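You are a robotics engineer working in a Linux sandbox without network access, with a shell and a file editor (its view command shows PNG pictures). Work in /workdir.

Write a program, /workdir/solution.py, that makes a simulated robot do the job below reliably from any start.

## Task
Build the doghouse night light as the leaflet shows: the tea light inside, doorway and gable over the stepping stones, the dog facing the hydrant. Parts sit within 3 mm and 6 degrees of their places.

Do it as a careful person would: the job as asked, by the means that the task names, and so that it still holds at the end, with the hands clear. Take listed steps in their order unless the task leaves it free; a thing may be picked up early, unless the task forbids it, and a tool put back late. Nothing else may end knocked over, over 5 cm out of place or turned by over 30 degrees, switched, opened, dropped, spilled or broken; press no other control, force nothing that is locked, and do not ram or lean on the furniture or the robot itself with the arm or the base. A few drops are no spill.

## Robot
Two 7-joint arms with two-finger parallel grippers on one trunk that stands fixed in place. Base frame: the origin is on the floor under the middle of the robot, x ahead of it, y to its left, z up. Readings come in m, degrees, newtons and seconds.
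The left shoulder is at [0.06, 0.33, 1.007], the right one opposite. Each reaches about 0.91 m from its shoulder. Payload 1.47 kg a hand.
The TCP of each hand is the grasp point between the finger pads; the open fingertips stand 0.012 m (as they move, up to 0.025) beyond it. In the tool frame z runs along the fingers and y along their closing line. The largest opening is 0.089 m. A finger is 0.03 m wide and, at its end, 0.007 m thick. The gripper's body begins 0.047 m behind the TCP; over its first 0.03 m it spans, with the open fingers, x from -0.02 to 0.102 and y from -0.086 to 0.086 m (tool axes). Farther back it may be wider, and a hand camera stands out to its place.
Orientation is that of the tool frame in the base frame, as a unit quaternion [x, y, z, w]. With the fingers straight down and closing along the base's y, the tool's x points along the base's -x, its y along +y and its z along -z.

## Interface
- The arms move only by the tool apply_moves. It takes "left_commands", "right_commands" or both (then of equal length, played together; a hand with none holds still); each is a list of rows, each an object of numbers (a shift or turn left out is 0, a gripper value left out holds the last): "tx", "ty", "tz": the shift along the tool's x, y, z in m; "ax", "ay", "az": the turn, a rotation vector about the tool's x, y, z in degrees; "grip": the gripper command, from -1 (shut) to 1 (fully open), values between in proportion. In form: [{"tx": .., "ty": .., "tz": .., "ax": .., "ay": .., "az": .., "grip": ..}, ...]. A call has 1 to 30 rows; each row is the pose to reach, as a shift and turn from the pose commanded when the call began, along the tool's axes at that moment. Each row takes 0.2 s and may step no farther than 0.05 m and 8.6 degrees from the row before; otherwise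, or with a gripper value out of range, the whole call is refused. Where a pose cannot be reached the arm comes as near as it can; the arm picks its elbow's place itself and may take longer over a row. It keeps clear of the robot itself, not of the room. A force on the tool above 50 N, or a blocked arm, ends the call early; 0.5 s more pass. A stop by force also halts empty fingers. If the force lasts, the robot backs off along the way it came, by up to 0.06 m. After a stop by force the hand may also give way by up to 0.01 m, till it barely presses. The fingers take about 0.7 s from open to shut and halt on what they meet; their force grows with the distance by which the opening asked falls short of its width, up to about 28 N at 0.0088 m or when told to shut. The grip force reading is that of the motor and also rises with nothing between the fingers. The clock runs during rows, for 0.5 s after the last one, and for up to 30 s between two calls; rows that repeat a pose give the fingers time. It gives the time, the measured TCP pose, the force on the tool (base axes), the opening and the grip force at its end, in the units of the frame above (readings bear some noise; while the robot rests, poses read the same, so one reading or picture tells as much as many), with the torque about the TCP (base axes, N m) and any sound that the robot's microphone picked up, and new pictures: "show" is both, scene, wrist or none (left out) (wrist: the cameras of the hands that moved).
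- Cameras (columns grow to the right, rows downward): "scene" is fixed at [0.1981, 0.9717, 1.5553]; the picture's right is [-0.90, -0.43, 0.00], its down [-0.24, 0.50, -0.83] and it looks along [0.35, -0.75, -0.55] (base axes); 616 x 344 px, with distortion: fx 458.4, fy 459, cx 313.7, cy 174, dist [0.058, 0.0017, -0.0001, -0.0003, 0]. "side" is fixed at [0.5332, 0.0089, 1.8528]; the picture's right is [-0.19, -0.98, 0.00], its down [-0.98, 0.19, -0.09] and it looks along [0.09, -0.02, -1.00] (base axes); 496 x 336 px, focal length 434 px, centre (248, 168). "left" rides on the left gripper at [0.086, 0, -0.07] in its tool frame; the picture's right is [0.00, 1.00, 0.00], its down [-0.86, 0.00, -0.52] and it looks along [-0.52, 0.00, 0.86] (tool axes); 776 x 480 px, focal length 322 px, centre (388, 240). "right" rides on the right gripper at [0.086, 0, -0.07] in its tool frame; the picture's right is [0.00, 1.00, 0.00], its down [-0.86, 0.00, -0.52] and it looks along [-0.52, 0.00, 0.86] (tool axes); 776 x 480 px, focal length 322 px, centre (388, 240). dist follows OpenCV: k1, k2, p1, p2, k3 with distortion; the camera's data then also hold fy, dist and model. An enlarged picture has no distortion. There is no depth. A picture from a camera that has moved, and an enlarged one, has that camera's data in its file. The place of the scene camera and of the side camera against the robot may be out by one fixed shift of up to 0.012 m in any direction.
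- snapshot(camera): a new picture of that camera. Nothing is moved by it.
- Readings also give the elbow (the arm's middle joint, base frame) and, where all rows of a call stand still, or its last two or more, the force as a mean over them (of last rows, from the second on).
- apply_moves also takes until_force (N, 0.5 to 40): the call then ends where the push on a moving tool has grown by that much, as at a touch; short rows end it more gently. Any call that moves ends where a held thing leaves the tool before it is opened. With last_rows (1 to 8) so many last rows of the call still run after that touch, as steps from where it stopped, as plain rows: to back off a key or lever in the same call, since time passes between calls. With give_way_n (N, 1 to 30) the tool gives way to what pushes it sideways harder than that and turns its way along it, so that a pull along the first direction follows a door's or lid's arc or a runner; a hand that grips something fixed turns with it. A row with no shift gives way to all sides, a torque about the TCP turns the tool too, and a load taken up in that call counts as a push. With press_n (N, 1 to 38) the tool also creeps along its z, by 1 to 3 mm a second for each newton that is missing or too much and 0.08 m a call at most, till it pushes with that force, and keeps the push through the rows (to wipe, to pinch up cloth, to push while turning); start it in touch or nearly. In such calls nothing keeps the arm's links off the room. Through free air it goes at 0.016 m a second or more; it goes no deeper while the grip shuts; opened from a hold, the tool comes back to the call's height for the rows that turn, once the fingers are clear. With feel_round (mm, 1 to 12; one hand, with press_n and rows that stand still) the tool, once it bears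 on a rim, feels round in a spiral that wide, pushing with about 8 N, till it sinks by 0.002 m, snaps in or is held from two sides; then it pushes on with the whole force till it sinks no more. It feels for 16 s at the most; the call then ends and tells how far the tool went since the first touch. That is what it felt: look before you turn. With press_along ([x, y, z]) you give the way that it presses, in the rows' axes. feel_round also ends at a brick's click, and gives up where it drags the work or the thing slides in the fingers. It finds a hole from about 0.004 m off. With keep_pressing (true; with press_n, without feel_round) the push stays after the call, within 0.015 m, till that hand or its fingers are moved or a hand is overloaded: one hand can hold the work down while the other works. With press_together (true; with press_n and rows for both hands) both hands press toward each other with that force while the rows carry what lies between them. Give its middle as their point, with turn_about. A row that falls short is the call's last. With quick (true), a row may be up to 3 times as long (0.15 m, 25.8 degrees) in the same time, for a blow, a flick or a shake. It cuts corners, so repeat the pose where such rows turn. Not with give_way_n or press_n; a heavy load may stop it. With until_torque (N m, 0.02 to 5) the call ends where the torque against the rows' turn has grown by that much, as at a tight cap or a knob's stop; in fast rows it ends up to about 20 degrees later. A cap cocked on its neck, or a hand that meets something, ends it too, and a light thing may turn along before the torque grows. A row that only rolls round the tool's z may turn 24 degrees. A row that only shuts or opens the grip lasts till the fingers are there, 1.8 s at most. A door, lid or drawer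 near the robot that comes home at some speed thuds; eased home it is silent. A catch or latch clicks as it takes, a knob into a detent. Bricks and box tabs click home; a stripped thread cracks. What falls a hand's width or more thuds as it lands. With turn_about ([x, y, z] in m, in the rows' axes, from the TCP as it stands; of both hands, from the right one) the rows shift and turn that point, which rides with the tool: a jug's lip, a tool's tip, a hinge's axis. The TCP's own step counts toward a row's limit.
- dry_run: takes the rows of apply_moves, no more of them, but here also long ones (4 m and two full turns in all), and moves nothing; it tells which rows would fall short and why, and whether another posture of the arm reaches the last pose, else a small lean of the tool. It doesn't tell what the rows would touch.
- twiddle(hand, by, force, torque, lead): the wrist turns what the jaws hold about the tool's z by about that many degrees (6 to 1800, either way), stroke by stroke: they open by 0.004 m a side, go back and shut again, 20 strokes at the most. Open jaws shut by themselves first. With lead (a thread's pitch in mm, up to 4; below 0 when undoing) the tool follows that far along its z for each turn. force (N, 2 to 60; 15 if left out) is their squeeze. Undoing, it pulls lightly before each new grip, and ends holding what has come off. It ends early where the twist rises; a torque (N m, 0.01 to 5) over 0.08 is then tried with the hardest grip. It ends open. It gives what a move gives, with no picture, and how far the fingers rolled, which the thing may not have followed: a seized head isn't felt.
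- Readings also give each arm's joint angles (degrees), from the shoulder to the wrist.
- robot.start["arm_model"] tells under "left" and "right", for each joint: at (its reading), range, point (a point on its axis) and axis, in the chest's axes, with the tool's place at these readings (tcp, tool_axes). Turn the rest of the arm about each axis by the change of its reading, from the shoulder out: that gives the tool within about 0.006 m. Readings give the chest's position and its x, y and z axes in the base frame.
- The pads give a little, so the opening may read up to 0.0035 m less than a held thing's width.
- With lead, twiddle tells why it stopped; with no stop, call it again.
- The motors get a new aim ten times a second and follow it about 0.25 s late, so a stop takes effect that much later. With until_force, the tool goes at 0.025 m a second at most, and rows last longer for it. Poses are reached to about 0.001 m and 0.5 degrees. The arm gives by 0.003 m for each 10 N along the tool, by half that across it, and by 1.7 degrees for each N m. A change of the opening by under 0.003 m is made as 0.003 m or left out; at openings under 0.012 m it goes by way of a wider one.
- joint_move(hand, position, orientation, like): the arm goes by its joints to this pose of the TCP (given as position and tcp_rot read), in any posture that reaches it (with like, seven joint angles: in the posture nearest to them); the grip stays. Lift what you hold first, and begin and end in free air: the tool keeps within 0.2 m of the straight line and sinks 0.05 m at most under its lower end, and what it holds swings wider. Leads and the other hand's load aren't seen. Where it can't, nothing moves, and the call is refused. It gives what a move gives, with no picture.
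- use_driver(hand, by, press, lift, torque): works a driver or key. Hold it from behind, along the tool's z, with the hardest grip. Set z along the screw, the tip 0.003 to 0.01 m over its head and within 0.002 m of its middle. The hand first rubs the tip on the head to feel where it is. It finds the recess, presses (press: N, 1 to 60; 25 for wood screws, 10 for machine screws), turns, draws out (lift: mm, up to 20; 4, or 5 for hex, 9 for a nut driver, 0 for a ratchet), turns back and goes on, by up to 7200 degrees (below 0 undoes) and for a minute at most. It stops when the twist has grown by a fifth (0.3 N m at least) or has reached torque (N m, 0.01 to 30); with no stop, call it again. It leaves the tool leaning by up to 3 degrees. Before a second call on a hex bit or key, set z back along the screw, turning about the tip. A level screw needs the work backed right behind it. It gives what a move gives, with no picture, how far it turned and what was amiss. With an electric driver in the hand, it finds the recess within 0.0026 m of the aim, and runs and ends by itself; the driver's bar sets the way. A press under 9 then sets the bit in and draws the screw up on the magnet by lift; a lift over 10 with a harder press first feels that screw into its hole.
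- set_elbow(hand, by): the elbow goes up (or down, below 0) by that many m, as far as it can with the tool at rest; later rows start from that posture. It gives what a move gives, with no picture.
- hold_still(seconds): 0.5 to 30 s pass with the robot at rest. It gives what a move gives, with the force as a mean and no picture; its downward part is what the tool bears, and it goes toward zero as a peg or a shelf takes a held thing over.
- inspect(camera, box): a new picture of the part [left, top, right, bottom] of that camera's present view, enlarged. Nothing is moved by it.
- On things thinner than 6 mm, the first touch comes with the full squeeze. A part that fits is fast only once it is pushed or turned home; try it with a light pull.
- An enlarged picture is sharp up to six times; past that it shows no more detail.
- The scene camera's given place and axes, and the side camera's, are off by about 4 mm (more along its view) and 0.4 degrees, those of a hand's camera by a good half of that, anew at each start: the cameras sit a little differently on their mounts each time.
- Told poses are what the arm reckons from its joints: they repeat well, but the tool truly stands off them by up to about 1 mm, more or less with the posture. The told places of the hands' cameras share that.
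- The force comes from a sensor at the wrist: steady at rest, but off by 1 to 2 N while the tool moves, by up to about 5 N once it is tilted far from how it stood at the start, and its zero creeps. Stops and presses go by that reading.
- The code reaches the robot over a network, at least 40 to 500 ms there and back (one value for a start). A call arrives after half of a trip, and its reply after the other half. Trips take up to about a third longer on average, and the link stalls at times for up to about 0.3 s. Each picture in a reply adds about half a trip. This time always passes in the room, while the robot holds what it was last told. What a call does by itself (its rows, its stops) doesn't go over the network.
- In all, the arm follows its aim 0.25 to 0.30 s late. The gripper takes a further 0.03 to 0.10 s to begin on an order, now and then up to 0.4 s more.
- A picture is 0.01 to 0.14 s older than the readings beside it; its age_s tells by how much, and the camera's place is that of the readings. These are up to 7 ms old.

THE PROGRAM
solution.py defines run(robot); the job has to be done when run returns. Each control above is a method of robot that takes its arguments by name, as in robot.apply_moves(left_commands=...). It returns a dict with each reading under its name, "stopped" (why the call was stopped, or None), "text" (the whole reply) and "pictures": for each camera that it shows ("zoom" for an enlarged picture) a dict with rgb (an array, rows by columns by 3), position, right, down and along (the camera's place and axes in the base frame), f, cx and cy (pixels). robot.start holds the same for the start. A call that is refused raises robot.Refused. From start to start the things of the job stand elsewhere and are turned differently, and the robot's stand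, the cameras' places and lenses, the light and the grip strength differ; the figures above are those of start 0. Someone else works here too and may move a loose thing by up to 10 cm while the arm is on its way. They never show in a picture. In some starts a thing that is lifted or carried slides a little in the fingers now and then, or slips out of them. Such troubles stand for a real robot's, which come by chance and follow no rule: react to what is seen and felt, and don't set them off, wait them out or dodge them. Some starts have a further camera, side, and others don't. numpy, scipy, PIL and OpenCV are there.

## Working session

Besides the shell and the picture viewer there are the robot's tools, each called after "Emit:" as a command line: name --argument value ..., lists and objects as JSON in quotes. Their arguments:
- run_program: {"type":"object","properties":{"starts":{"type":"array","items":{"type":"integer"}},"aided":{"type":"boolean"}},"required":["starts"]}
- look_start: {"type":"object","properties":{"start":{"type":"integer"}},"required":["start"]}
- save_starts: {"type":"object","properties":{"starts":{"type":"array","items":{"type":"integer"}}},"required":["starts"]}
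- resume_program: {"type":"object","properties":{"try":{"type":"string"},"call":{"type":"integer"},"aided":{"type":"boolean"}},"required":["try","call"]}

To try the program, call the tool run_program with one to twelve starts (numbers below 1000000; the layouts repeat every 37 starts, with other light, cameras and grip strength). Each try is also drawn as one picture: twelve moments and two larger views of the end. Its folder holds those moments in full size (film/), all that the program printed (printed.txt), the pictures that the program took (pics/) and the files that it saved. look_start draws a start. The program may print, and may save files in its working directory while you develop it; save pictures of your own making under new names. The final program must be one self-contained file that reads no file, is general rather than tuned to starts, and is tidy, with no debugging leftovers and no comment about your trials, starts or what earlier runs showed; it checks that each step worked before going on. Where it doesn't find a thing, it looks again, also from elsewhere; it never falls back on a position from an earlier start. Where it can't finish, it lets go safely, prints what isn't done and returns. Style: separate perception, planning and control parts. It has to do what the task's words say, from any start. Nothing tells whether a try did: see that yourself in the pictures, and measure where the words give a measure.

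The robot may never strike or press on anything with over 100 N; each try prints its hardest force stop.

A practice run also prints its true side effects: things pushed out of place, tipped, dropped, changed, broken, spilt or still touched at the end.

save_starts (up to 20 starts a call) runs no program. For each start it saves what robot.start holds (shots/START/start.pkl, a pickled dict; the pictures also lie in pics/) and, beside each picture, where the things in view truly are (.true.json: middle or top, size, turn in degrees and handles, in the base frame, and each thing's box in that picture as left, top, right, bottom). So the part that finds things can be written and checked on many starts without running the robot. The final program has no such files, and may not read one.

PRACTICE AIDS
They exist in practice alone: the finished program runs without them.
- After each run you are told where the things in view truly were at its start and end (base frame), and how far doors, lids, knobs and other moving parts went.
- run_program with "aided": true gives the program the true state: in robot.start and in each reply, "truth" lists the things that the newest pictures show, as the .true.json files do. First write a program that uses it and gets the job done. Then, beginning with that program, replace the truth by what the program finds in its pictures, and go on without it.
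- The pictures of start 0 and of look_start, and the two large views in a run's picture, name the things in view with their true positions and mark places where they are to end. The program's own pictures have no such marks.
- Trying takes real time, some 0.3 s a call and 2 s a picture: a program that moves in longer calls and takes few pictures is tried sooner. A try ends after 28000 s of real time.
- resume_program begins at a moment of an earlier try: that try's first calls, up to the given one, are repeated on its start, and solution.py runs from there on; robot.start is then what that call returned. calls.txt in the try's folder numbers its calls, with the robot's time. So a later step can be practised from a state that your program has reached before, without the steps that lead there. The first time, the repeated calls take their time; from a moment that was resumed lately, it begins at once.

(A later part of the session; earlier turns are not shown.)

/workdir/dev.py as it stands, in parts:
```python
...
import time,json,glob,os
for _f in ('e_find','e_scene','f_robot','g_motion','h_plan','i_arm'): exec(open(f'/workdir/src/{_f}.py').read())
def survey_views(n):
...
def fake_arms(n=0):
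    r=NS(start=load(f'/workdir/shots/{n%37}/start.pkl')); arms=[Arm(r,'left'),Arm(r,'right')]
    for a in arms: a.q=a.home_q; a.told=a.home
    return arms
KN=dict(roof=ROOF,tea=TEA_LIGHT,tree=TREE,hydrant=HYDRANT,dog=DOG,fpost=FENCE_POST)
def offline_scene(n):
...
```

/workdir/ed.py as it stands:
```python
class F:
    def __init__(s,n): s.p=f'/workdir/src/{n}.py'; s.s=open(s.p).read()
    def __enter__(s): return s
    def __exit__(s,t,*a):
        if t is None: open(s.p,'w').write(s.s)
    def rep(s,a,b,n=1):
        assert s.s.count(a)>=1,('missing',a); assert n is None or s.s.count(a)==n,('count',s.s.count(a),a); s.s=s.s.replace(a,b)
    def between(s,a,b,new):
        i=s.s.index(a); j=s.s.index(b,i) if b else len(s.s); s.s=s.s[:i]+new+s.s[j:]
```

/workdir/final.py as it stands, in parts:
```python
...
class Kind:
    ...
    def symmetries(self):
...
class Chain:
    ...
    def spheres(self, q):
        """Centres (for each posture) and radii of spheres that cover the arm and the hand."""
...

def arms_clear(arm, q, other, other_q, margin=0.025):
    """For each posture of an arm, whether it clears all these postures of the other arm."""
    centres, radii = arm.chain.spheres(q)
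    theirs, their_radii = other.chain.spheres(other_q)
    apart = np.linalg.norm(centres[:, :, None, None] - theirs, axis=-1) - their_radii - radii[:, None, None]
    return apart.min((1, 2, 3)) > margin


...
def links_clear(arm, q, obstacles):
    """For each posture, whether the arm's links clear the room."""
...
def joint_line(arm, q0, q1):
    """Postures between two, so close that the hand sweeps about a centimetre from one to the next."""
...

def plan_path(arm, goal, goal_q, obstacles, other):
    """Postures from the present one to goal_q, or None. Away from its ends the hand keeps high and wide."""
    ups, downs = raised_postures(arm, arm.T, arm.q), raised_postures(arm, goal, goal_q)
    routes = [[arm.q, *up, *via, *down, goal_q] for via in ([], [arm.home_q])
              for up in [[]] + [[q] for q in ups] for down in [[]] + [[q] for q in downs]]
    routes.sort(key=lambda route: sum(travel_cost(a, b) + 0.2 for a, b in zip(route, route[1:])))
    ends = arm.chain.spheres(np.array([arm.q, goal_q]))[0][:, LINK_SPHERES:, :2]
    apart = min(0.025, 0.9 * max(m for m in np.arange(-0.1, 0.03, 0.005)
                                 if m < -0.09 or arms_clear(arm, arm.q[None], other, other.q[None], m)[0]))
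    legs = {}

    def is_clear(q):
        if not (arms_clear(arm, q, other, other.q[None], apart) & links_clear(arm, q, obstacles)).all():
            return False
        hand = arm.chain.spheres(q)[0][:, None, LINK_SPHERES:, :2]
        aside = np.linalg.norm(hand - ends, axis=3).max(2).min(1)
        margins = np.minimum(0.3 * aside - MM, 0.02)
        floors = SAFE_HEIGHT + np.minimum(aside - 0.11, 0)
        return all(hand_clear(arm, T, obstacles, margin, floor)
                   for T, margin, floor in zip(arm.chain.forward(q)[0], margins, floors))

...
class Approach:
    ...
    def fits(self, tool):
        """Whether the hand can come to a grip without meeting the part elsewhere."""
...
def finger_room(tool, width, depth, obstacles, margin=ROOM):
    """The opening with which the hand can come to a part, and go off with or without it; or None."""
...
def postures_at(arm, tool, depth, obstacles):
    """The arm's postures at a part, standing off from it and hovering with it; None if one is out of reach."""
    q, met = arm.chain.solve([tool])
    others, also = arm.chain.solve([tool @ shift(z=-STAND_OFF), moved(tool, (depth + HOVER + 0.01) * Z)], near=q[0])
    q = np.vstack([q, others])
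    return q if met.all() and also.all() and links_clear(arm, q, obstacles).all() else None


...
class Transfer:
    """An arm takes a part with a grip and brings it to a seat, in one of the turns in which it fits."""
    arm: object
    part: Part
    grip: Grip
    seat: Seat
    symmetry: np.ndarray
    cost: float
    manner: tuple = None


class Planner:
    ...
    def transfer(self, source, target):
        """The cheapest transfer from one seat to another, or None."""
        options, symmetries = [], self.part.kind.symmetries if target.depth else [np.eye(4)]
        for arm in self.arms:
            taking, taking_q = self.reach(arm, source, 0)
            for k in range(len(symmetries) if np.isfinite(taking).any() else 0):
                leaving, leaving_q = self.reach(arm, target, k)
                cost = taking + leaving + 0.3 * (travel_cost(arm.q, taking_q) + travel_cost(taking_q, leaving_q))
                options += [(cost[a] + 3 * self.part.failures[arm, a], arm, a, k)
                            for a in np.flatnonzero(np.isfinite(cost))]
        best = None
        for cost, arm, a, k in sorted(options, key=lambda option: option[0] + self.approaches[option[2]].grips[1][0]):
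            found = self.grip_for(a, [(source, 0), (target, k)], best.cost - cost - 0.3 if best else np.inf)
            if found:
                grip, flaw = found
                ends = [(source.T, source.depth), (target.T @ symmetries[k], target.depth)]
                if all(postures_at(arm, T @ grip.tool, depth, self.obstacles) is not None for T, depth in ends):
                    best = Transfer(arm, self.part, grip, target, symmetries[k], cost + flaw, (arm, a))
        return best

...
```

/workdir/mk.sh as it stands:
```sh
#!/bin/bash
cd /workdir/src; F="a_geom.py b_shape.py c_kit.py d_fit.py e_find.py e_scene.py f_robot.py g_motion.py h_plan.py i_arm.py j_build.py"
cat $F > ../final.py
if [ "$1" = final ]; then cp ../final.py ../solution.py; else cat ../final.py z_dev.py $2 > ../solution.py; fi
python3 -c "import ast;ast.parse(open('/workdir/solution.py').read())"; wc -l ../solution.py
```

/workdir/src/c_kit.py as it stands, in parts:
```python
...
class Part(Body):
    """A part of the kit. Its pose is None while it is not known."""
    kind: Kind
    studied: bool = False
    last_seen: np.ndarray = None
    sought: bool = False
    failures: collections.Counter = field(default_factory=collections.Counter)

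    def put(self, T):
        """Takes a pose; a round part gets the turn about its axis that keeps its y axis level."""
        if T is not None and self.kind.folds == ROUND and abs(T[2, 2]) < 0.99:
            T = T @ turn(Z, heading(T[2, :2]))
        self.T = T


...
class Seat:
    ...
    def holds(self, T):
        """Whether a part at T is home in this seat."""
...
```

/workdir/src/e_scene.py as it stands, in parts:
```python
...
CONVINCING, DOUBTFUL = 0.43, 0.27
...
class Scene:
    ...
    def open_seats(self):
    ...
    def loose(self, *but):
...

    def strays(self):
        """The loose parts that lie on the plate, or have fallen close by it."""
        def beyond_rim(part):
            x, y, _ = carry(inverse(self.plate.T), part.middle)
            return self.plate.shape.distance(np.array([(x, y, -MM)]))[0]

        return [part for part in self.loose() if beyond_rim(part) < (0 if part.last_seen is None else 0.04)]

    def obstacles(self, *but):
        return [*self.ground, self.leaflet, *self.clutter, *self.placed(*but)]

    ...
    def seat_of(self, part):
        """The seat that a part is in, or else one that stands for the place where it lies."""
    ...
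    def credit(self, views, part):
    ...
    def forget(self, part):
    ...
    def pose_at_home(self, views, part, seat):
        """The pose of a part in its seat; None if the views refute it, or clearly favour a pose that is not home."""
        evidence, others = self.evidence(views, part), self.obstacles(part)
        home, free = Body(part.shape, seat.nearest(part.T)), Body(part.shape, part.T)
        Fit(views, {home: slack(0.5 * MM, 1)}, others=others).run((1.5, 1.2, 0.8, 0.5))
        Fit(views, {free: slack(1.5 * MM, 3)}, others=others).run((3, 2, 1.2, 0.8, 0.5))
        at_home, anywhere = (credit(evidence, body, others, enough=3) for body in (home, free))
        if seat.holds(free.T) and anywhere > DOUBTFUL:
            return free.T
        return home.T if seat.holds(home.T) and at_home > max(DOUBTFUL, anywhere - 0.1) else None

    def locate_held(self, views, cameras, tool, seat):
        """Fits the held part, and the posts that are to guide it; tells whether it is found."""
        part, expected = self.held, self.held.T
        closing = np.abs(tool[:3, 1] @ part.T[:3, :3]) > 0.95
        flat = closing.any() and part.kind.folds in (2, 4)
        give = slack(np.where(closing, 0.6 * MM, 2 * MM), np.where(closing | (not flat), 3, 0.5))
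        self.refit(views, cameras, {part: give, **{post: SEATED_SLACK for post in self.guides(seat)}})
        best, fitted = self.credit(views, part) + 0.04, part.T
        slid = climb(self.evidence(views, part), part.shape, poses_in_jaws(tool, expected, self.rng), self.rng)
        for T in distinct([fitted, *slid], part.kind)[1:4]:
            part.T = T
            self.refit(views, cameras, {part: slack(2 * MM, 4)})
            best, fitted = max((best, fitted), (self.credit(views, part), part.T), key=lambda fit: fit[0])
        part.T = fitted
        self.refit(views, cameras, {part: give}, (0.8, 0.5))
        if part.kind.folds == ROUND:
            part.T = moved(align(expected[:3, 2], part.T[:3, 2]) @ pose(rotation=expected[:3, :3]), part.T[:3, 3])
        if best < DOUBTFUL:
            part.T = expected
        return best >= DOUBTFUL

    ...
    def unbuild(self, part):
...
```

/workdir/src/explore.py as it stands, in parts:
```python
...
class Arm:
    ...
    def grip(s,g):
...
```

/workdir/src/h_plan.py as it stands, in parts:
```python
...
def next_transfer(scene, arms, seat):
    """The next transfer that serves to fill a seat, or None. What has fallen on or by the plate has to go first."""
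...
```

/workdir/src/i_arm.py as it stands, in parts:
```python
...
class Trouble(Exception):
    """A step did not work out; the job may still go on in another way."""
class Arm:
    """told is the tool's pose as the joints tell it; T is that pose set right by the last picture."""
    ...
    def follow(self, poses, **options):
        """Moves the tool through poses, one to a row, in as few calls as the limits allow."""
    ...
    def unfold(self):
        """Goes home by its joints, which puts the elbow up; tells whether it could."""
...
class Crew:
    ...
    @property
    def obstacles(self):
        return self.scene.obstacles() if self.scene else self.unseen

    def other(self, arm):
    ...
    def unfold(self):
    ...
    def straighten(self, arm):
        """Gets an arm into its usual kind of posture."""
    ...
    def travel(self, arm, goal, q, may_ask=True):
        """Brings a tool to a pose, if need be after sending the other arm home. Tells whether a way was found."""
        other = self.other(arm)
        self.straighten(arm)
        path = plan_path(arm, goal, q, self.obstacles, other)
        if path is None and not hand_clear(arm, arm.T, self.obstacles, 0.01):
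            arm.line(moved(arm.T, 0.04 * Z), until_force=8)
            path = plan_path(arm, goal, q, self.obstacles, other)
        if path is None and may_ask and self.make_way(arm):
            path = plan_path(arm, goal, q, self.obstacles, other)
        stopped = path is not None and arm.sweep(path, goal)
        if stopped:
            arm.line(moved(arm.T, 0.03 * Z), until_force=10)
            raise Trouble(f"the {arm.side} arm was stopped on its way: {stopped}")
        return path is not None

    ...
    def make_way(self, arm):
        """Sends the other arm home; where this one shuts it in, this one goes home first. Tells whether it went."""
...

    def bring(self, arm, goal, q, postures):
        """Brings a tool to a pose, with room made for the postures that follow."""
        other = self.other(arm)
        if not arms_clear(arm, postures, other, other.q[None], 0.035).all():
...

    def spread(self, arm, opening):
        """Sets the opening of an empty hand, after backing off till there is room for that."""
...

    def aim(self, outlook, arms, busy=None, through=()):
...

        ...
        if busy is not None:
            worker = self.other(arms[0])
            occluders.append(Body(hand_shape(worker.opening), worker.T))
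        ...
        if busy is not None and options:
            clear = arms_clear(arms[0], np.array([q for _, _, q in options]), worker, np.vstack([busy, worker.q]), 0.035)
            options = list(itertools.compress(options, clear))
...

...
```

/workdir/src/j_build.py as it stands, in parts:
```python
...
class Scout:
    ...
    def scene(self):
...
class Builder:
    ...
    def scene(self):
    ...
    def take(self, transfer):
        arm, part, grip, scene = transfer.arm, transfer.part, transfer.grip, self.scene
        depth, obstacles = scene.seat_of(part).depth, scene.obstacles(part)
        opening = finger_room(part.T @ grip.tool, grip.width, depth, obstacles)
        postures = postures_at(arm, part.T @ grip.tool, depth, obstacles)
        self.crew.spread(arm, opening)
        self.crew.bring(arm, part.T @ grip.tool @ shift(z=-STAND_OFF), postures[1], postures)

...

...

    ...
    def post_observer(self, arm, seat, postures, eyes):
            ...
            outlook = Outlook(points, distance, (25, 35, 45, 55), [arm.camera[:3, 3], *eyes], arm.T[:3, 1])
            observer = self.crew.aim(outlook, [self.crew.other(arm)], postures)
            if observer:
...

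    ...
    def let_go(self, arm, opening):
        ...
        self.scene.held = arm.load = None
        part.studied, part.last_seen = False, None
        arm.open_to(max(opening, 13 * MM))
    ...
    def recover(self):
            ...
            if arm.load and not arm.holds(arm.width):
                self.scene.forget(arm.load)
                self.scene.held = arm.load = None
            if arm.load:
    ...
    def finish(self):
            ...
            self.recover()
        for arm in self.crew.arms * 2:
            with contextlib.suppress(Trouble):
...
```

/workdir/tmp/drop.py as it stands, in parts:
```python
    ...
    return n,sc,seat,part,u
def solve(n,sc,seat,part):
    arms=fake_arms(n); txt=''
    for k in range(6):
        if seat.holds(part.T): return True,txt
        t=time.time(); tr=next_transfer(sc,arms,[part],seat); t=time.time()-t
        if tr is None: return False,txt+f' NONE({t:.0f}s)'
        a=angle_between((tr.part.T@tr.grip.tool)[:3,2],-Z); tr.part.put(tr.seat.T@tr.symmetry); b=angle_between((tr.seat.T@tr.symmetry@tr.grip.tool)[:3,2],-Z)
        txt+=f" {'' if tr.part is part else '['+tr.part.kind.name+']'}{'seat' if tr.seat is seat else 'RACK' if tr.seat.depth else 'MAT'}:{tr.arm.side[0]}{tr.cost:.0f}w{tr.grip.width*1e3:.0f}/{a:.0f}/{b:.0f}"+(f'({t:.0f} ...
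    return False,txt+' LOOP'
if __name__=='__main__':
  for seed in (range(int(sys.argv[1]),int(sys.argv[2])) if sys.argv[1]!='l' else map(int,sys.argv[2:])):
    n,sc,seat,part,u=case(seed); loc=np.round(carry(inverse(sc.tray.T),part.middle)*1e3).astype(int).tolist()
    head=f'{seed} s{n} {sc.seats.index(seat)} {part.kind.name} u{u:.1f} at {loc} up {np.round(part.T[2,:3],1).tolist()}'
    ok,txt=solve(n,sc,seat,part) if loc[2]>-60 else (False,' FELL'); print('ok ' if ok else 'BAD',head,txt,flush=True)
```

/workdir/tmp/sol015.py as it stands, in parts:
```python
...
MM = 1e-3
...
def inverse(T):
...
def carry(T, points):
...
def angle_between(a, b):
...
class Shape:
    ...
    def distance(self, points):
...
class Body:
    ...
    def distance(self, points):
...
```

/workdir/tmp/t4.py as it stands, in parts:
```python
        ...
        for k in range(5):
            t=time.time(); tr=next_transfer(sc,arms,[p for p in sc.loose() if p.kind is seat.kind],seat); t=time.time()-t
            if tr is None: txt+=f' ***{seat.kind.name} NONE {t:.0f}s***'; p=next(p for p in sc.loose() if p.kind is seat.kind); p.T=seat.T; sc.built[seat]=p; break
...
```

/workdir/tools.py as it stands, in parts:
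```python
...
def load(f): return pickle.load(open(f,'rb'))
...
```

```bash
cd /workdir && python3 - <<'E'
from ed import F
with F('e_scene') as f:
    f.between('''        at_home, anywhere = (credit''','''    def locate_held''','''        fits = [(credit(evidence, body, others, enough=3) + bonus, body.T) for body, bonus in ((home, 0.1), (free, 0))]
        best, T = max(fits, key=lambda fit: fit[0])
        return T if best > DOUBTFUL + 0.05 and seat.holds(T) else None

''')
s=open('tmp/drop.py').read()
a=s.index('def solve('); b=s.index("if __name__")
s=s[:a]+'''def solve(n,sc,seat,part):
    arms=fake_arms(n); txt=''; part.last_seen=part.T; want=sc.seats[:sc.seats.index(seat)+1]
    if seat.holds(part.T): return True,txt
    for k in range(16):
        if all(s in sc.built for s in want) and not sc.strays() and part.last_seen is None: return True,txt
        if not sc.open_seats: return False,txt+' LEFT'
        goal=sc.open_seats[0]
        t=time.time(); tr=next_transfer(sc,arms,goal); t=time.time()-t
        if tr is None: return False,txt+f' NONE({t:.0f}s)'
        a=angle_between((tr.part.T@tr.grip.tool)[:3,2],-Z); sc.unbuild(tr.part); tr.part.put(tr.seat.T@tr.symmetry); tr.part.last_seen=None; b=angle_between((tr.seat.T@tr.symmetry@tr.grip.tool)[:3,2],-Z)
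        if tr.seat is goal: sc.built[goal]=tr.part
        txt+=f" {'' if tr.part is part else '['+tr.part.kind.name+']'}{'seat' if tr.seat is goal else 'RACK' if tr.seat.depth else 'MAT'}:{tr.arm.side[0]}{tr.cost:.0f}w{tr.grip.width*1e3:.0f}/{a:.0f}/{b:.0f}"+(f'({t:.0f}s)' if t>4 else '')
    return False,txt+' LOOP'
'''+s[b:]
open('tmp/drop.py','w').write(s)
s=open('tmp/t4.py').read().replace("next_transfer(sc,arms,[p for p in sc.loose() if p.kind is seat.kind],seat)","next_transfer(sc,arms,seat)")
open('tmp/t4.py','w').write(s)
E
./mk.sh dev z_drop.py
export OMP_NUM_THREADS=1
(timeout 3000 python3 tmp/drop.py 0 60 > tmp/d0.txt 2>&1 &) ; (timeout 3000 python3 tmp/drop.py 60 120 > tmp/d1.txt 2>&1 &) ; sleep 420; cat tmp/d0.txt tmp/d1.txt | cut -c1-220
```

```text
2776 ../solution.py
ok  0 s0 16 tree u0.3 at [112, -323, 12] up [1.0, 0.0, -0.0]  seat:r12w34/30/60(5s)
ok  1 s1 8 doorway wall u1.0 at [-12, -2, 68] up [0.0, 1.0, -0.0]  MAT:r14w65/15/15 RACK:r21w65/30/60 seat:l3w5/0/0
ok  2 s2 15 bone sign u0.3 at [-34, 164, -14] up [0.0, 1.0, 0.0]  seat:l21w55/30/60
ok  3 s5 15 bone sign u0.2 at [-35, 204, -14] up [-0.0, 1.0, -0.0]  MAT:r11w22/0/0 seat:l16w55/45/45
ok  4 s9 13 picket fence u0.6 at [-3, -22, 17] up [-0.0, 0.0, 1.0]  [window wall]RACK:l3w5/0/0(18s) RACK:l4w5/0/0 [window wall]seat:l4w5/0/0 seat:l3w5/0/0
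ok  5 s15 12 picket fence u1.0 at [-39, -77, 58] up [0.7, -0.1, 0.7]  seat:r5w5/28/15
ok  6 s16 8 doorway wall u0.4 at [-138, 67, -10] up [-0.2, -1.0, -0.2]  RACK:r21w65/44/60 seat:l3w5/0/0
ok  7 s19 17 dog u1.0 at [-114, -71, -4] up [0.1, 0.9, -0.4]  RACK:r34w60/57/60 seat:l4w14/15/15
ok  8 s25 13 picket fence u1.0 at [-4, -110, 53] up [-0.0, 0.0, 1.0]  seat:r3w5/0/0
ok  9 s28 8 doorway wall u0.3 at [-28, 153, -8] up [-0.2, 1.0, -0.1]  MAT:r12w65/13/0(5s) RACK:r21w65/30/60 seat:l3w5/0/0
ok  10 s30 14 roof u0.2 at [-16, -200, 15] up [0.1, -0.0, 1.0]  seat:l4w16/8/0
ok  11 s31 2 house post u0.6 at [62, -33, 8] up [-0.4, -0.8, -0.4]  MAT:r13w18/27/45(9s) [house post]seat:r4w18/15/15
ok  12 s0 11 picket fence u1.0 at [39, -77, 58] up [0.7, -0.0, 0.7]  seat:r5w5/30/15
ok  13 s1 17 dog u1.0 at [-71, -61, 25] up [-0.0, 0.0, 1.0]  seat:l4w14/15/15
ok  14 s2 2 house post u0.4 at [-16, -149, 5] up [0.2, -0.8, 0.5]  seat:r6w18/29/30
ok  15 s5 17 dog u1.0 at [-110, -62, -3] up [0.1, 0.9, -0.5]  RACK:r33w60/60/60 seat:l4w14/15/15
ok  16 s9 10 fence post u0.5 at [11, -216, -11] up [-1.0, 0.0, 0.0]  RACK:r13w18/15/75 seat:r3w18/0/0
ok  17 s15 14 roof u0.1 at [-20, -239, 10] up [0.0, 0.0, 1.0]  seat:r3w16/0/0
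ok  18 s16 16 tree u0.9 at [45, -229, -3] up [1.0, -0.0, -0.0]  RACK:r20w34/33/75(5s) seat:r5w34/15/15(4s)
ok  19 s19 11 picket fence u1.0 at [35, -76, 50] up [0.4, -0.0, 0.9]  seat:r4w5/12/15
ok  20 s25 16 tree u0.5 at [24, -191, -3] up [1.0, -0.0, -0.0]  seat:r11w34/30/60
ok  21 s28 5 window wall u0.7 at [-8, 70, 22] up [-0.5, -0.7, 0.5]  seat:r12w5/57/0
ok  22 s30 14 roof u0.2 at [-29, -198, 10] up [-0.0, 0.0, 1.0]  seat:l3w16/0/0
ok  23 s31 0 tea light u0.8 at [-4, -111, 19] up [-0.0, 0.0, 1.0]  seat:l5w38/0/0
ok  24 s0 7 window wall u0.5 at [144, 119, -19] up [0.2, -1.0, 0.1]  MAT:l23w65/34/45 RACK:l27w65/30/60 seat:l4w5/0/0
ok  25 s1 9 fence post u0.0 at [-30, -396, -11] up [-1.0, -0.0, 0.0]  [fence post]seat:r4w18/15/15 seat:r11w18/45/45
ok  26 s2 16 tree u0.2 at [56, -207, -3] up [1.0, 0.0, -0.0]  RACK:r20w34/33/75(6s) seat:r5w34/15/15
ok  27 s5 0 tea light u0.3 at [-56, -269, -1] up [0.0, 0.0, 1.0]  seat:r5w38/0/0
ok  28 s9 12 picket fence u1.0 at [-60, -68, 26] up [0.7, -0.7, -0.3]  seat:r25w5/75/45
ok  29 s15 17 dog u0.6 at [44, 129, -13] up [0.0, 1.0, -0.0]  MAT:r16w46/30/30 RACK:r19w60/45/45 seat:l5w14/0/0
ok  30 s16 2 house post u0.5 at [24, -43, 9] up [-1.0, 0.0, 0.0]  seat:l18w18/30/60
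ok  31 s19 10 fence post u0.0 at [47, -250, -11] up [1.0, -0.0, 0.0]  MAT:r3w18/0/0(5s) seat:r12w18/30/60
ok  32 s25 16 tree u0.7 at [66, -152, 1] up [0.9, -0.0, -0.3]  MAT:l9w34/11/30(7s) seat:l11w34/30/60
ok  33 s28 16 tree u0.7 at [72, -106, 1] up [1.0, 0.0, -0.3]  MAT:r19w34/30/41(11s) seat:l11w34/30/60
ok  34 s30 1 house post u1.0 at [42, 42, 40] up [-0.0, 0.0, 1.0]  seat:l3w18/0/0
ok  35 s31 1 house post u0.5 at [112, 19, -11] up [1.0, -0.0, -0.0]  [house post]seat:r6w18/30/30(8s) [house post]seat:r4w18/15/15(10s) [house post]seat:r4w18/15/15(10s) MAT:l5w18/15/15(7s)
ok  36 s0 7 window wall u0.5 at [61, 101, -2] up [-0.1, 0.9, 0.4]  [doorway wall]RACK:l3w5/0/0(31s) MAT:l27w65/56/30(6s) RACK:l29w65/60/30 seat:l4w5/0/0
ok  37 s1 3 house post u0.8 at [66, -87, 13] up [-1.0, 0.0, 0.2]  MAT:r7w18/25/15(6s) [house post]seat:r4w18/15/15
ok  38 s2 4 house post u0.2 at [92, -235, 4] up [-0.0, 1.0, 0.0]  MAT:r4w18/0/0(4s) seat:r10w18/45/45
ok  39 s5 18 hydrant u0.7 at [-92, -208, -10] up [0.0, -1.0, 0.0]  seat:r20w20/45/45(4s)
ok  40 s9 10 fence post u0.9 at [-79, -183, -11] up [-1.0, -0.0, 0.0]  seat:r16w18/45/45
ok  41 s15 12 picket fence u1.0 at [-38, -72, 55] up [0.8, 0.2, 0.6]  seat:r6w5/40/15
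ok  42 s16 1 house post u0.5 at [65, -26, 20] up [0.2, -0.0, 1.0]  seat:l4w18/12/0
ok  43 s19 9 fence post u0.0 at [-110, -270, -11] up [-0.0, -1.0, 0.0]  [fence post]seat:r3w18/0/0 seat:r9w18/45/45
ok  44 s25 12 picket fence u0.3 at [-31, 243, -9] up [0.2, -1.0, -0.2]  [picket fence]seat:l3w5/0/0(5s) MAT:l12w65/15/0
ok  45 s28 17 dog u0.6 at [77, -80, -5] up [0.1, -0.9, -0.4]  MAT:l16w60/7/30 seat:r23w60/60/30
ok  46 s30 9 fence post u0.0 at [-101, -431, -11] up [1.0, 0.0, 0.0]  [fence post]seat:r4w18/16/15 seat:r13w18/45/45
ok  47 s31 1 house post u1.0 at [25, 22, 40] up [0.0, 0.0, 1.0]  seat:l3w18/0/0
ok  48 s0 2 house post u0.7 at [-45, 14, 9] up [-0.0, 1.0, 0.0]  seat:l11w18/30/60
ok  49 s1 0 tea light u0.7 at [-29, -128, 19] up [-0.0, 0.0, 1.0]  seat:l5w38/0/0
ok  50 s2 14 roof u1.0 at [-1, 2, 94] up [-0.1, 0.0, 1.0]  seat:l3w16/5/0
ok  51 s5 7 window wall u0.3 at [75, 197, -4] up [0.1, 0.9, 0.3]  RACK:l20w65/14/60 seat:l4w5/0/0
ok  52 s9 18 hydrant u0.7 at [-37, -160, -10] up [-0.0, 1.0, 0.0]  RACK:l11w20/45/45(4s) seat:r9w20/15/15
ok  53 s15 14 roof u0.9 at [3, -26, 95] up [-0.0, -0.0, 1.0]  seat:r3w16/3/0
ok  54 s16 5 window wall u0.6 at [46, 90, -3] up [-0.4, -0.9, -0.0]  MAT:l21w65/3/30(7s) [window wall]seat:l3w5/0/0
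ok  55 s19 18 hydrant u1.0 at [-93, -182, -11] up [0.7, -0.7, 0.0]  MAT:r17w48/13/30(6s) seat:r13w20/45/45
ok  56 s25 6 window wall u0.0 at [64, 280, -6] up [0.2, -1.0, -0.1]  [window wall]seat:l4w5/0/0 RACK:l22w65/27/60
ok  57 s28 1 house post u0.6 at [89, 26, -11] up [-0.0, -1.0, 0.0]  seat:l11w18/30/60
ok  58 s30 9 fence post u1.0 at [28, -115, 25] up [0.0, 0.0, 1.0]  seat:l3w18/0/0
ok  59 s31 14 roof u1.0 at [-1, 2, 94] up [0.0, -0.1, 1.0]  seat:l3w16/5/0
ok  60 s0 3 house post u0.0 at [144, -256, -13] up [0.2, 1.0, -0.2]  [house post]seat:r4w18/0/0(7s) MAT:r15w80/21/30(4s)
ok  61 s1 8 doorway wall u1.0 at [-2, 2, 68] up [-0.7, 0.2, -0.7]  MAT:l34w65/68/45(6s) RACK:r21w65/30/60 seat:l3w5/0/0
ok  62 s2 8 doorway wall u0.9 at [-102, 43, -1] up [-0.1, -0.9, -0.5]  RACK:r24w65/57/60 seat:l3w5/0/0
ok  63 s5 8 doorway wall u1.0 at [-10, -6, 68] up [-0.0, 1.0, -0.0]  RACK:r19w65/30/60 seat:l3w5/0/0
ok  64 s9 9 fence post u0.6 at [-23, -168, -11] up [1.0, 0.0, -0.0]  seat:r15w18/30/60
ok  65 s15 3 house post u0.6 at [63, -179, -11] up [-0.0, 1.0, -0.0]  seat:r12w18/30/60
ok  66 s16 17 dog u0.9 at [-58, -64, 23] up [-0.5, -0.5, 0.7]  MAT:l30w37/70/15 seat:r22w60/45/45
ok  67 s19 14 roof u0.1 at [-66, -481, 10] up [0.4, 0.0, 0.9]  seat:r5w16/21/0
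ok  68 s25 9 fence post u1.0 at [123, -86, -11] up [-0.0, 1.0, 0.0]  [fence post]seat:r5w18/15/15(8s) MAT:l4w18/15/15(7s)
ok  69 s28 1 house post u0.6 at [114, 6, -11] up [-0.0, -1.0, 0.0]  [house post]seat:r4w18/15/15(6s) [house post]seat:r3w18/0/0(7s) [house post]seat:r3w18/0/0(7s) MAT:r5w18/15/15(5s)
ok  70 s30 12 picket fence u0.9 at [-6, -58, 32] up [0.8, 0.5, -0.3]  MAT:l18w34/61/0(10s) [picket fence]seat:l3w5/0/0
ok  71 s31 18 hydrant u0.6 at [-4, -158, -10] up [-1.0, -0.2, 0.0]  MAT:r19w48/9/0(9s) seat:l22w20/75/15(5s)
ok  72 s0 18 hydrant u0.0 at [47, -271, -10] up [-0.7, -0.7, -0.0]  seat:l21w21/47/45(5s)
ok  73 s1 15 bone sign u0.3 at [-68, 233, -1] up [-0.5, -0.9, -0.1]  seat:l23w55/54/45
ok  74 s2 3 house post u0.6 at [70, -62, -11] up [0.0, -1.0, -0.0]  MAT:l13w80/0/0(6s) [house post]seat:r3w18/0/0
ok  75 s5 12 picket fence u0.1 at [-3, 258, -2] up [0.0, -1.0, -0.0]  [picket fence]seat:l3w5/0/0 RACK:r15w65/45/45
ok  76 s9 10 fence post u1.0 at [-40, -109, 25] up [0.0, 0.0, 1.0]  seat:r3w18/0/0
ok  77 s15 1 house post u0.7 at [87, -86, -11] up [-0.0, 1.0, 0.0]  seat:r11w18/45/45
ok  78 s16 13 picket fence u1.0 at [10, -150, -4] up [0.2, 0.8, -0.6]  MAT:r15w65/21/15(6s) RACK:r25w65/60/30 seat:l4w5/0/0
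ok  79 s19 2 house post u0.0 at [141, -218, -10] up [-0.0, -1.0, -0.3]  [house post]seat:r4w18/0/0(8s) [house post]seat:r4w18/0/0(7s) MAT:r6w18/12/30(4s)
ok  80 s25 17 dog u0.0 at [-32, 442, -24] up [0.0, -1.0, -0.0]  seat:l28w60/30/60
ok  81 s28 1 house post u0.2 at [61, -167, -11] up [1.0, 0.0, -0.0]  RACK:r12w18/30/60(5s) [house post]seat:r4w18/15/15
ok  82 s30 13 picket fence u1.0 at [8, -91, 23] up [0.6, -0.8, -0.2]  [picket fence]RACK:l3w5/0/0(33s) [fence post]RACK:r3w18/0/0(20s) MAT:l18w65/35/15 [fence post]seat:r3w18/0/0 [picket fence]seat:l3w5/0/0 MAT:r9w65/0/0
ok  83 s31 14 roof u0.0 at [-93, -233, 10] up [0.0, 0.0, 1.0]  seat:l4w16/0/0
ok  84 s0 12 picket fence u1.0 at [-29, -83, 3] up [0.0, 1.0, 0.0]  MAT:r9w65/0/0 [picket fence]seat:l3w5/0/0
ok  85 s1 13 picket fence u0.6 at [-127, -54, -17] up [0.0, -1.0, -0.0]  MAT:r10w34/0/0 RACK:r25w65/60/30 seat:l4w5/0/0
ok  86 s2 18 hydrant u0.1 at [-42, -401, -10] up [-1.0, -0.2, 0.0]  seat:r29w20/31/60(4s)
ok  87 s5 11 picket fence u1.0 at [37, -76, 57] up [0.7, 0.0, 0.7]  seat:r5w5/30/15
ok  88 s9 9 fence post u0.9 at [18, -94, 9] up [0.0, -1.0, 0.0]  seat:r14w18/15/75
ok  89 s15 16 tree u1.0 at [2, -72, 41] up [0.3, 0.0, 1.0]  seat:r6w34/17/30(5s)
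ok  90 s16 12 picket fence u0.9 at [-14, 4, 26] up [-0.3, 0.7, 0.7]  [doorway wall]RACK:l3w5/0/0(13s) MAT:r16w34/48/0 [doorway wall]seat:l3w5/0/0 [picket fence]seat:l3w5/0/0(4s)
ok  91 s19 13 picket fence u1.0 at [-7, -110, 42] up [-0.4, -0.0, 0.9]  seat:r4w5/10/15
ok  92 s25 8 doorway wall u0.0 at [-11, 83, -2] up [0.2, 0.9, 0.3]  MAT:l10w65/21/0(5s) RACK:r22w65/30/60 seat:l3w5/0/0
ok  93 s28 18 hydrant u0.7 at [-145, -111, -11] up [0.7, -0.7, 0.0]  MAT:l17w48/13/30(6s) seat:r14w20/45/45
ok  94 s30 0 tea light u1.0 at [-6, 0, 19] up [-0.0, -0.0, 1.0]  seat:l4w38/0/0
ok  95 s31 8 doorway wall u1.0 at [-146, -9, -17] up [0.0, 1.0, 0.0]  RACK:r23w65/15/75 seat:l3w5/0/0
ok  96 s0 15 bone sign u0.9 at [15, 76, 3] up [-0.6, 0.8, -0.2]  MAT:l23w22/67/30 seat:r17w55/45/45
ok  97 s1 2 house post u0.5 at [-18, -57, 9] up [1.0, -0.0, 0.0]  seat:l10w18/30/60
ok  98 s2 6 window wall u1.0 at [-16, 4, 25] up [0.7, 0.7, -0.0]  MAT:r34w65/77/30(9s) [window wall]seat:l4w5/0/0
ok  99 s5 18 hydrant u0.7 at [-52, -217, -10] up [-0.7, 0.7, -0.0]  RACK:r20w21/47/45 seat:r9w20/15/15
ok  100 s9 14 roof u0.7 at [-7, -64, 87] up [0.5, -0.2, 0.9]  seat:r6w16/31/0
ok  101 s15 5 window wall u0.4 at [137, 64, -18] up [0.0, 1.0, -0.3]  [window wall]seat:l4w5/15/15(4s) [window wall]seat:l4w5/0/0(6s) MAT:l21w65/28/45(6s)
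ok  102 s16 8 doorway wall u0.7 at [-19, 1, 76] up [0.6, -0.3, 0.7]  seat:l6w5/30/15
ok  103 s19 10 fence post u0.2 at [-2, -190, -11] up [0.0, -1.0, 0.0]  seat:r10w18/30/60
ok  104 s25 13 picket fence u0.9 at [-12, -81, 32] up [-0.6, 0.0, 0.8]  seat:l4w5/19/15
ok  105 s28 5 window wall u1.0 at [0, -19, 33] up [0.4, -0.7, -0.5]  RACK:r12w65/28/45 seat:l3w5/0/0
ok  106 s30 10 fence post u0.0 at [186, -288, -22] up [-1.0, -0.0, 0.0]  MAT:r5w18/15/15(4s) seat:r11w18/45/45
ok  107 s31 2 house post u0.6 at [-26, -63, 9] up [-0.0, 1.0, 0.0]  seat:l9w18/45/45
ok  108 s0 0 tea light u0.8 at [34, -103, 19] up [0.0, -0.0, 1.0]  seat:r5w38/0/0
ok  109 s1 10 fence post u1.0 at [-39, -114, 25] up [-0.0, 0.0, 1.0]  seat:r3w18/0/0
ok  110 s2 11 picket fence u0.6 at [68, 12, -6] up [-0.1, 0.8, -0.6]  [dog]RACK:l4w14/1/0(14s) MAT:l19w65/9/30(6s) [picket fence]seat:l3w5/0/0
ok  111 s5 9 fence post u0.1 at [-54, -286, -8] up [-1.0, 0.0, 0.3]  [fence post]seat:r4w18/15/15 [roof]MAT:r3w16/1/0 seat:l7w18/42/30
ok  112 s9 3 house post u1.0 at [42, -12, 9] up [-0.0, -1.0, 0.0]  RACK:l15w18/30/60(6s) seat:r4w18/0/0
BAD 113 s15 5 window wall u0.1 at [115, 32, -17] up [-0.0, 1.0, 0.0]  [window wall]seat:l4w5/15/15(5s) [window wall]seat:l4w5/0/0 NONE(10s)
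ok  114 s16 3 house post u0.1 at [25, -253, -11] up [1.0, 0.0, 0.0]  [house post]seat:r4w18/15/15 seat:l11w18/30/60
```

```bash
cd /workdir && python3 - <<'E'
from ed import F
with F('c_kit') as f:
    f.rep('''    sought: bool = False
''','''    sought: bool = False
    dropped: bool = False
''')
with F('e_scene') as f:
    f.between('    def strays(self):','    def obstacles(','''    def strays(self):
        """The loose parts that lie on the plate, or were dropped so near it that the building may shut them in."""
        def beyond_rim(part):
            x, y, _ = carry(inverse(self.plate.T), part.middle)
            return self.plate.shape.distance(np.array([(x, y, -MM)]))[0]

        return [part for part in self.loose()
                if beyond_rim(part) < (0.09 if part.dropped and not self.seat_of(part).depth else 0)]

''')
with F('j_build') as f:
    f.rep('part.studied, part.last_seen = False, None','part.studied = part.dropped = False')
    f.rep('''                self.scene.forget(arm.load)
''','''                arm.load.dropped = True
                self.scene.forget(arm.load)
''')
s=open('tmp/drop.py').read()
s=s.replace("part.last_seen=part.T;","part.dropped=True;").replace("part.last_seen is None","not part.dropped").replace("tr.part.last_seen=None","tr.part.dropped=False")
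open('tmp/drop.py','w').write(s)
E
export OMP_NUM_THREADS=1; tail -5 tmp/d1.txt | cut -c1-200; python3 tmp/drop.py l 113 101 69 35 68 | cut -c1-220
```

```text
ok  112 s9 3 house post u1.0 at [42, -12, 9] up [-0.0, -1.0, 0.0]  RACK:l15w18/30/60(6s) seat:r4w18/0/0
BAD 113 s15 5 window wall u0.1 at [115, 32, -17] up [-0.0, 1.0, 0.0]  [window wall]seat:l4w5/15/15(5s) [window wall]seat:l4w5/0/0 NONE(10s)
ok  114 s16 3 house post u0.1 at [25, -253, -11] up [1.0, 0.0, 0.0]  [house post]seat:r4w18/15/15 seat:l11w18/30/60
ok  115 s19 11 picket fence u0.7 at [-10, -5, 39] up [0.7, -0.7, -0.1]  [doorway wall]RACK:r8w5/30/30(70s) RACK:l20w5/54/60(5s) [doorway wall]seat:l3w5/0/0 [picket fence]seat:r4w5/0/0
ok  116 s25 4 house post u1.0 at [-14, -45, 21] up [-0.9, 0.3, 0.4]  seat:r10w18/27/45
ok  113 s15 5 window wall u0.1 at [115, 32, -17] up [-0.0, 1.0, 0.0]  MAT:r19w65/30/30(5s) [window wall]seat:l4w5/15/15
ok  101 s15 5 window wall u0.4 at [137, 64, -18] up [0.0, 1.0, -0.3]  MAT:l21w65/28/45 [window wall]seat:l4w5/15/15
ok  69 s28 1 house post u0.6 at [114, 6, -11] up [-0.0, -1.0, 0.0]  MAT:r5w18/15/15(5s) [house post]seat:r4w18/15/15
ok  35 s31 1 house post u0.5 at [112, 19, -11] up [1.0, -0.0, -0.0]  MAT:l6w18/30/30(6s) [house post]seat:r6w18/30/30
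ok  68 s25 9 fence post u1.0 at [123, -86, -11] up [-0.0, 1.0, 0.0]  MAT:l4w18/15/15(7s) [fence post]seat:r5w18/15/15
```

```bash
cd /workdir && python3 - <<'E'
from ed import F
with F('i_arm') as f:
    f.rep('''        self.load = self.grasp = self.width = None
''','''        self.partner = self.load = self.grasp = self.width = None
''')
    f.rep('''        self.arms = [Arm(robot, "left"), Arm(robot, "right")]
''','''        self.arms = left, right = Arm(robot, "left"), Arm(robot, "right")
        left.partner, right.partner = right, left
''')
    f.between('    def other(self, arm):','    def unfold(self):\n        for arm','')
    f.rep('''        other = self.other(arm)
        self.straighten(arm)''','''        self.straighten(arm)''')
    s=f.s if hasattr(f,'s') else None
E
sed -i 's/plan_path(arm, goal, q, self.obstacles, other)/plan_path(arm, goal, q, self.obstacles)/; s/self\.other(arm)/arm.partner/; s/self\.other(arms\[0\])/arms[0].partner/' src/i_arm.py
sed -i 's/self\.crew\.other(arm)/arm.partner/' src/j_build.py
python3 - <<'E'
import os; os.chdir('/workdir')
from ed import F
with F('i_arm') as f:
    f.between('    def bring(','    def spread(','''    def make_room(self, arm, postures):
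        if not arms_clear(arm, postures, arm.partner.q[None], 0.035).all():
            self.make_way(arm)

    def bring(self, arm, goal, q, postures):
        """Brings a tool to a pose, with room made for the postures that follow."""
        self.make_room(arm, postures)
        if not (arms_clear(arm, postures, arm.partner.q[None], 0.01).all() and self.travel(arm, goal, q)):
            raise Trouble(f"the {arm.side} arm finds no way")

''')
    f.rep('np.array([q for _, _, q in options]), worker, np.vstack','np.array([q for _, _, q in options]), np.vstack')
with F('g_motion') as f:
    f.rep('def arms_clear(arm, q, other, other_q, margin=0.025):','def arms_clear(arm, q, other_q, margin):')
    f.rep('other.chain.spheres(other_q)','arm.partner.chain.spheres(other_q)')
    f.rep('def plan_path(arm, goal, goal_q, obstacles, other):','def plan_path(arm, goal, goal_q, obstacles):')
    f.rep('''    apart = min(0.025, 0.9 * max(m for m in np.arange(-0.1, 0.03, 0.005)
                                 if m < -0.09 or arms_clear(arm, arm.q[None], other, other.q[None], m)[0]))
''','''    other_q = arm.partner.q[None]
    apart = min(0.025, 0.9 * max(m for m in np.arange(-0.1, 0.03, 0.005)
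                                 if m < -0.09 or arms_clear(arm, arm.q[None], other_q, m)[0]))
''')
    f.rep('arms_clear(arm, q, other, other.q[None], apart)','arms_clear(arm, q, other_q, apart)')
with F('h_plan') as f:
    f.rep('''    return q if met.all() and also.all() and links_clear(arm, q, obstacles).all() else None
''','''    clear = links_clear(arm, q, obstacles) & arms_clear(arm, q, arm.partner.home_q[None], 0.02)
    return q if met.all() and also.all() and clear.all() else None
''')
    f.rep('''    manner: tuple = None
''','''    manner: tuple = None
    postures: list = None
''')
    f.rep('''                if all(postures_at(arm, T @ grip.tool, depth, self.obstacles) is not None for T, depth in ends):
                    best = Transfer(arm, self.part, grip, target, symmetries[k], cost + flaw, (arm, a))
''','''                postures = [postures_at(arm, T @ grip.tool, depth, self.obstacles) for T, depth in ends]
                if all(q is not None for q in postures):
                    best = Transfer(arm, self.part, grip, target, symmetries[k], cost + flaw, (arm, a), postures)
''')
    f.rep('''    """An arm takes a part with a grip and brings it to a seat, in one of the turns in which it fits."""
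''','''    """An arm takes a part with a grip and brings it to a seat, in one of the turns in which it fits.

    manner: the arm and the approach. postures: those of the arm at both ends.
    """
''')
with F('j_build') as f:
    f.rep('''        depth, obstacles = scene.seat_of(part).depth, scene.obstacles(part)
        opening = finger_room(part.T @ grip.tool, grip.width, depth, obstacles)
        postures = postures_at(arm, part.T @ grip.tool, depth, obstacles)
        self.crew.spread(arm, opening)
''','''        depth, (postures, onward) = scene.seat_of(part).depth, transfer.postures
        opening = finger_room(part.T @ grip.tool, grip.width, depth, scene.obstacles(part))
        self.crew.make_room(arm, joint_line(arm, postures[2], onward[2]))
        self.crew.spread(arm, opening)
''')
    f.rep('for arm in self.crew.arms * 2:','for arm in 2 * self.crew.arms:')
s=open('dev.py').read().replace("    return arms\nKN","    arms[0].partner,arms[1].partner=arms[1],arms[0]\n    return arms\nKN"); open('dev.py','w').write(s)
E
grep -n "other\b" src/i_arm.py; ./mk.sh dev z_drop.py; python3 -m pyflakes final.py 2>/dev/null; export OMP_NUM_THREADS=1; (python3 tmp/t4.py 0 15 25 > tmp/o1.txt &  python3 tmp/t4.py 16 28 30 > tmp/o2.txt; wait); cat tmp/o1.txt tmp/o2.txt
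```

```text
12:    """A step did not work out; the job may still go on in another way."""
153:    """Moves the arms through free air, clear of the things on the table and of each other."""
182:        """Brings a tool to a pose, if need be after sending the other arm home. Tells whether a way was found."""
200:        """Sends the other arm home; where this one shuts it in, this one goes home first. Tells whether it went."""
201:        other = arm.partner
202:        return not (other.load or other.is_home) and (self.park(other) or (self.park(arm) and self.park(other)))
227:        busy: postures that the other arm is about to take; it then stays where it is.
2785 ../solution.py
0:  tea:r6/21/0 hous:r4/15 hous:r4 hous:r4 hous:r4 wind:l4/15(4s) wind:l4 wind:l4 door:l3 fenc:r3 fenc:r5/15 pick:r4 pick:l3 pick:l4/15 roof:r4 bone:l3 tree:r6/15 dog:l5/15 hydr:r10 18s
15:  tea:r5 hous:r4 hous:r4 hous:r4 hous:r4 wind:l4/15 wind:l4 wind:l5/15 door:l3 fenc:r5/15(8s) fenc>MAT:r8/30(6s) fenc:r9/45 pick:r4(4s) pick:l5/15 pick:l5/15 roof:r4 bone:l4/15 tree:r9/46 dog>RACK:l6/29 dog:l5 hydr:r9/15(3s) 33s
25:  tea:r5 hous:r4/15 hous:r4 hous:r4 hous:r3 wind:l3 wind:l4 wind:l4 door:l3 fenc:r4/15 fenc:r5/15 pick:l3 pick:l3 pick:l3 roof:r4 bone:l3 tree:r5/14(3s) dog>MAT:l13(7s) dog>RACK:l19/45 dog:l4/15 hydr:r14/14(6s) 26s
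16:  tea:r7/14 hous:l6/30 hous:r4/15 hous:r4/15 hous:r4 wind:l3 wind:l4 wind:l4 door:l3 fenc:r4(3s) fenc>RACK:r18/62/30 fenc:r4 pick:l4 pick:l3 pick:l4 roof:r4/15 bone:l3 tree:r11/45 dog:l4/15 hydr:r10/16 18s
28:  tea:r5 hous:r4/15 hous:r3 hous:r3 hous:r3 wind:l3 wind:l4 wind:l4 door:l3 fenc:r5/15(6s) fenc>MAT:r5/15(7s) fenc:r14/30/60(3s) pick:l3 pick:l3 pick:l4 roof:r3 bone:l3 tree:r5/16 dog:l9/15 hydr:r9/15(4s) 33s
30:  tea:r7/11/15 hous:l5/15 hous:r4/15 hous:r4/15 hous:r4 wind:l3 wind:l4 wind:l4 door:l3 fenc:r4 fenc:r4/16 pick:l3 pick:l3 pick:l3 roof:l4 bone:l3 tree:r12/31/60 dog:l9/5/45 hydr:r9/15 12s
```

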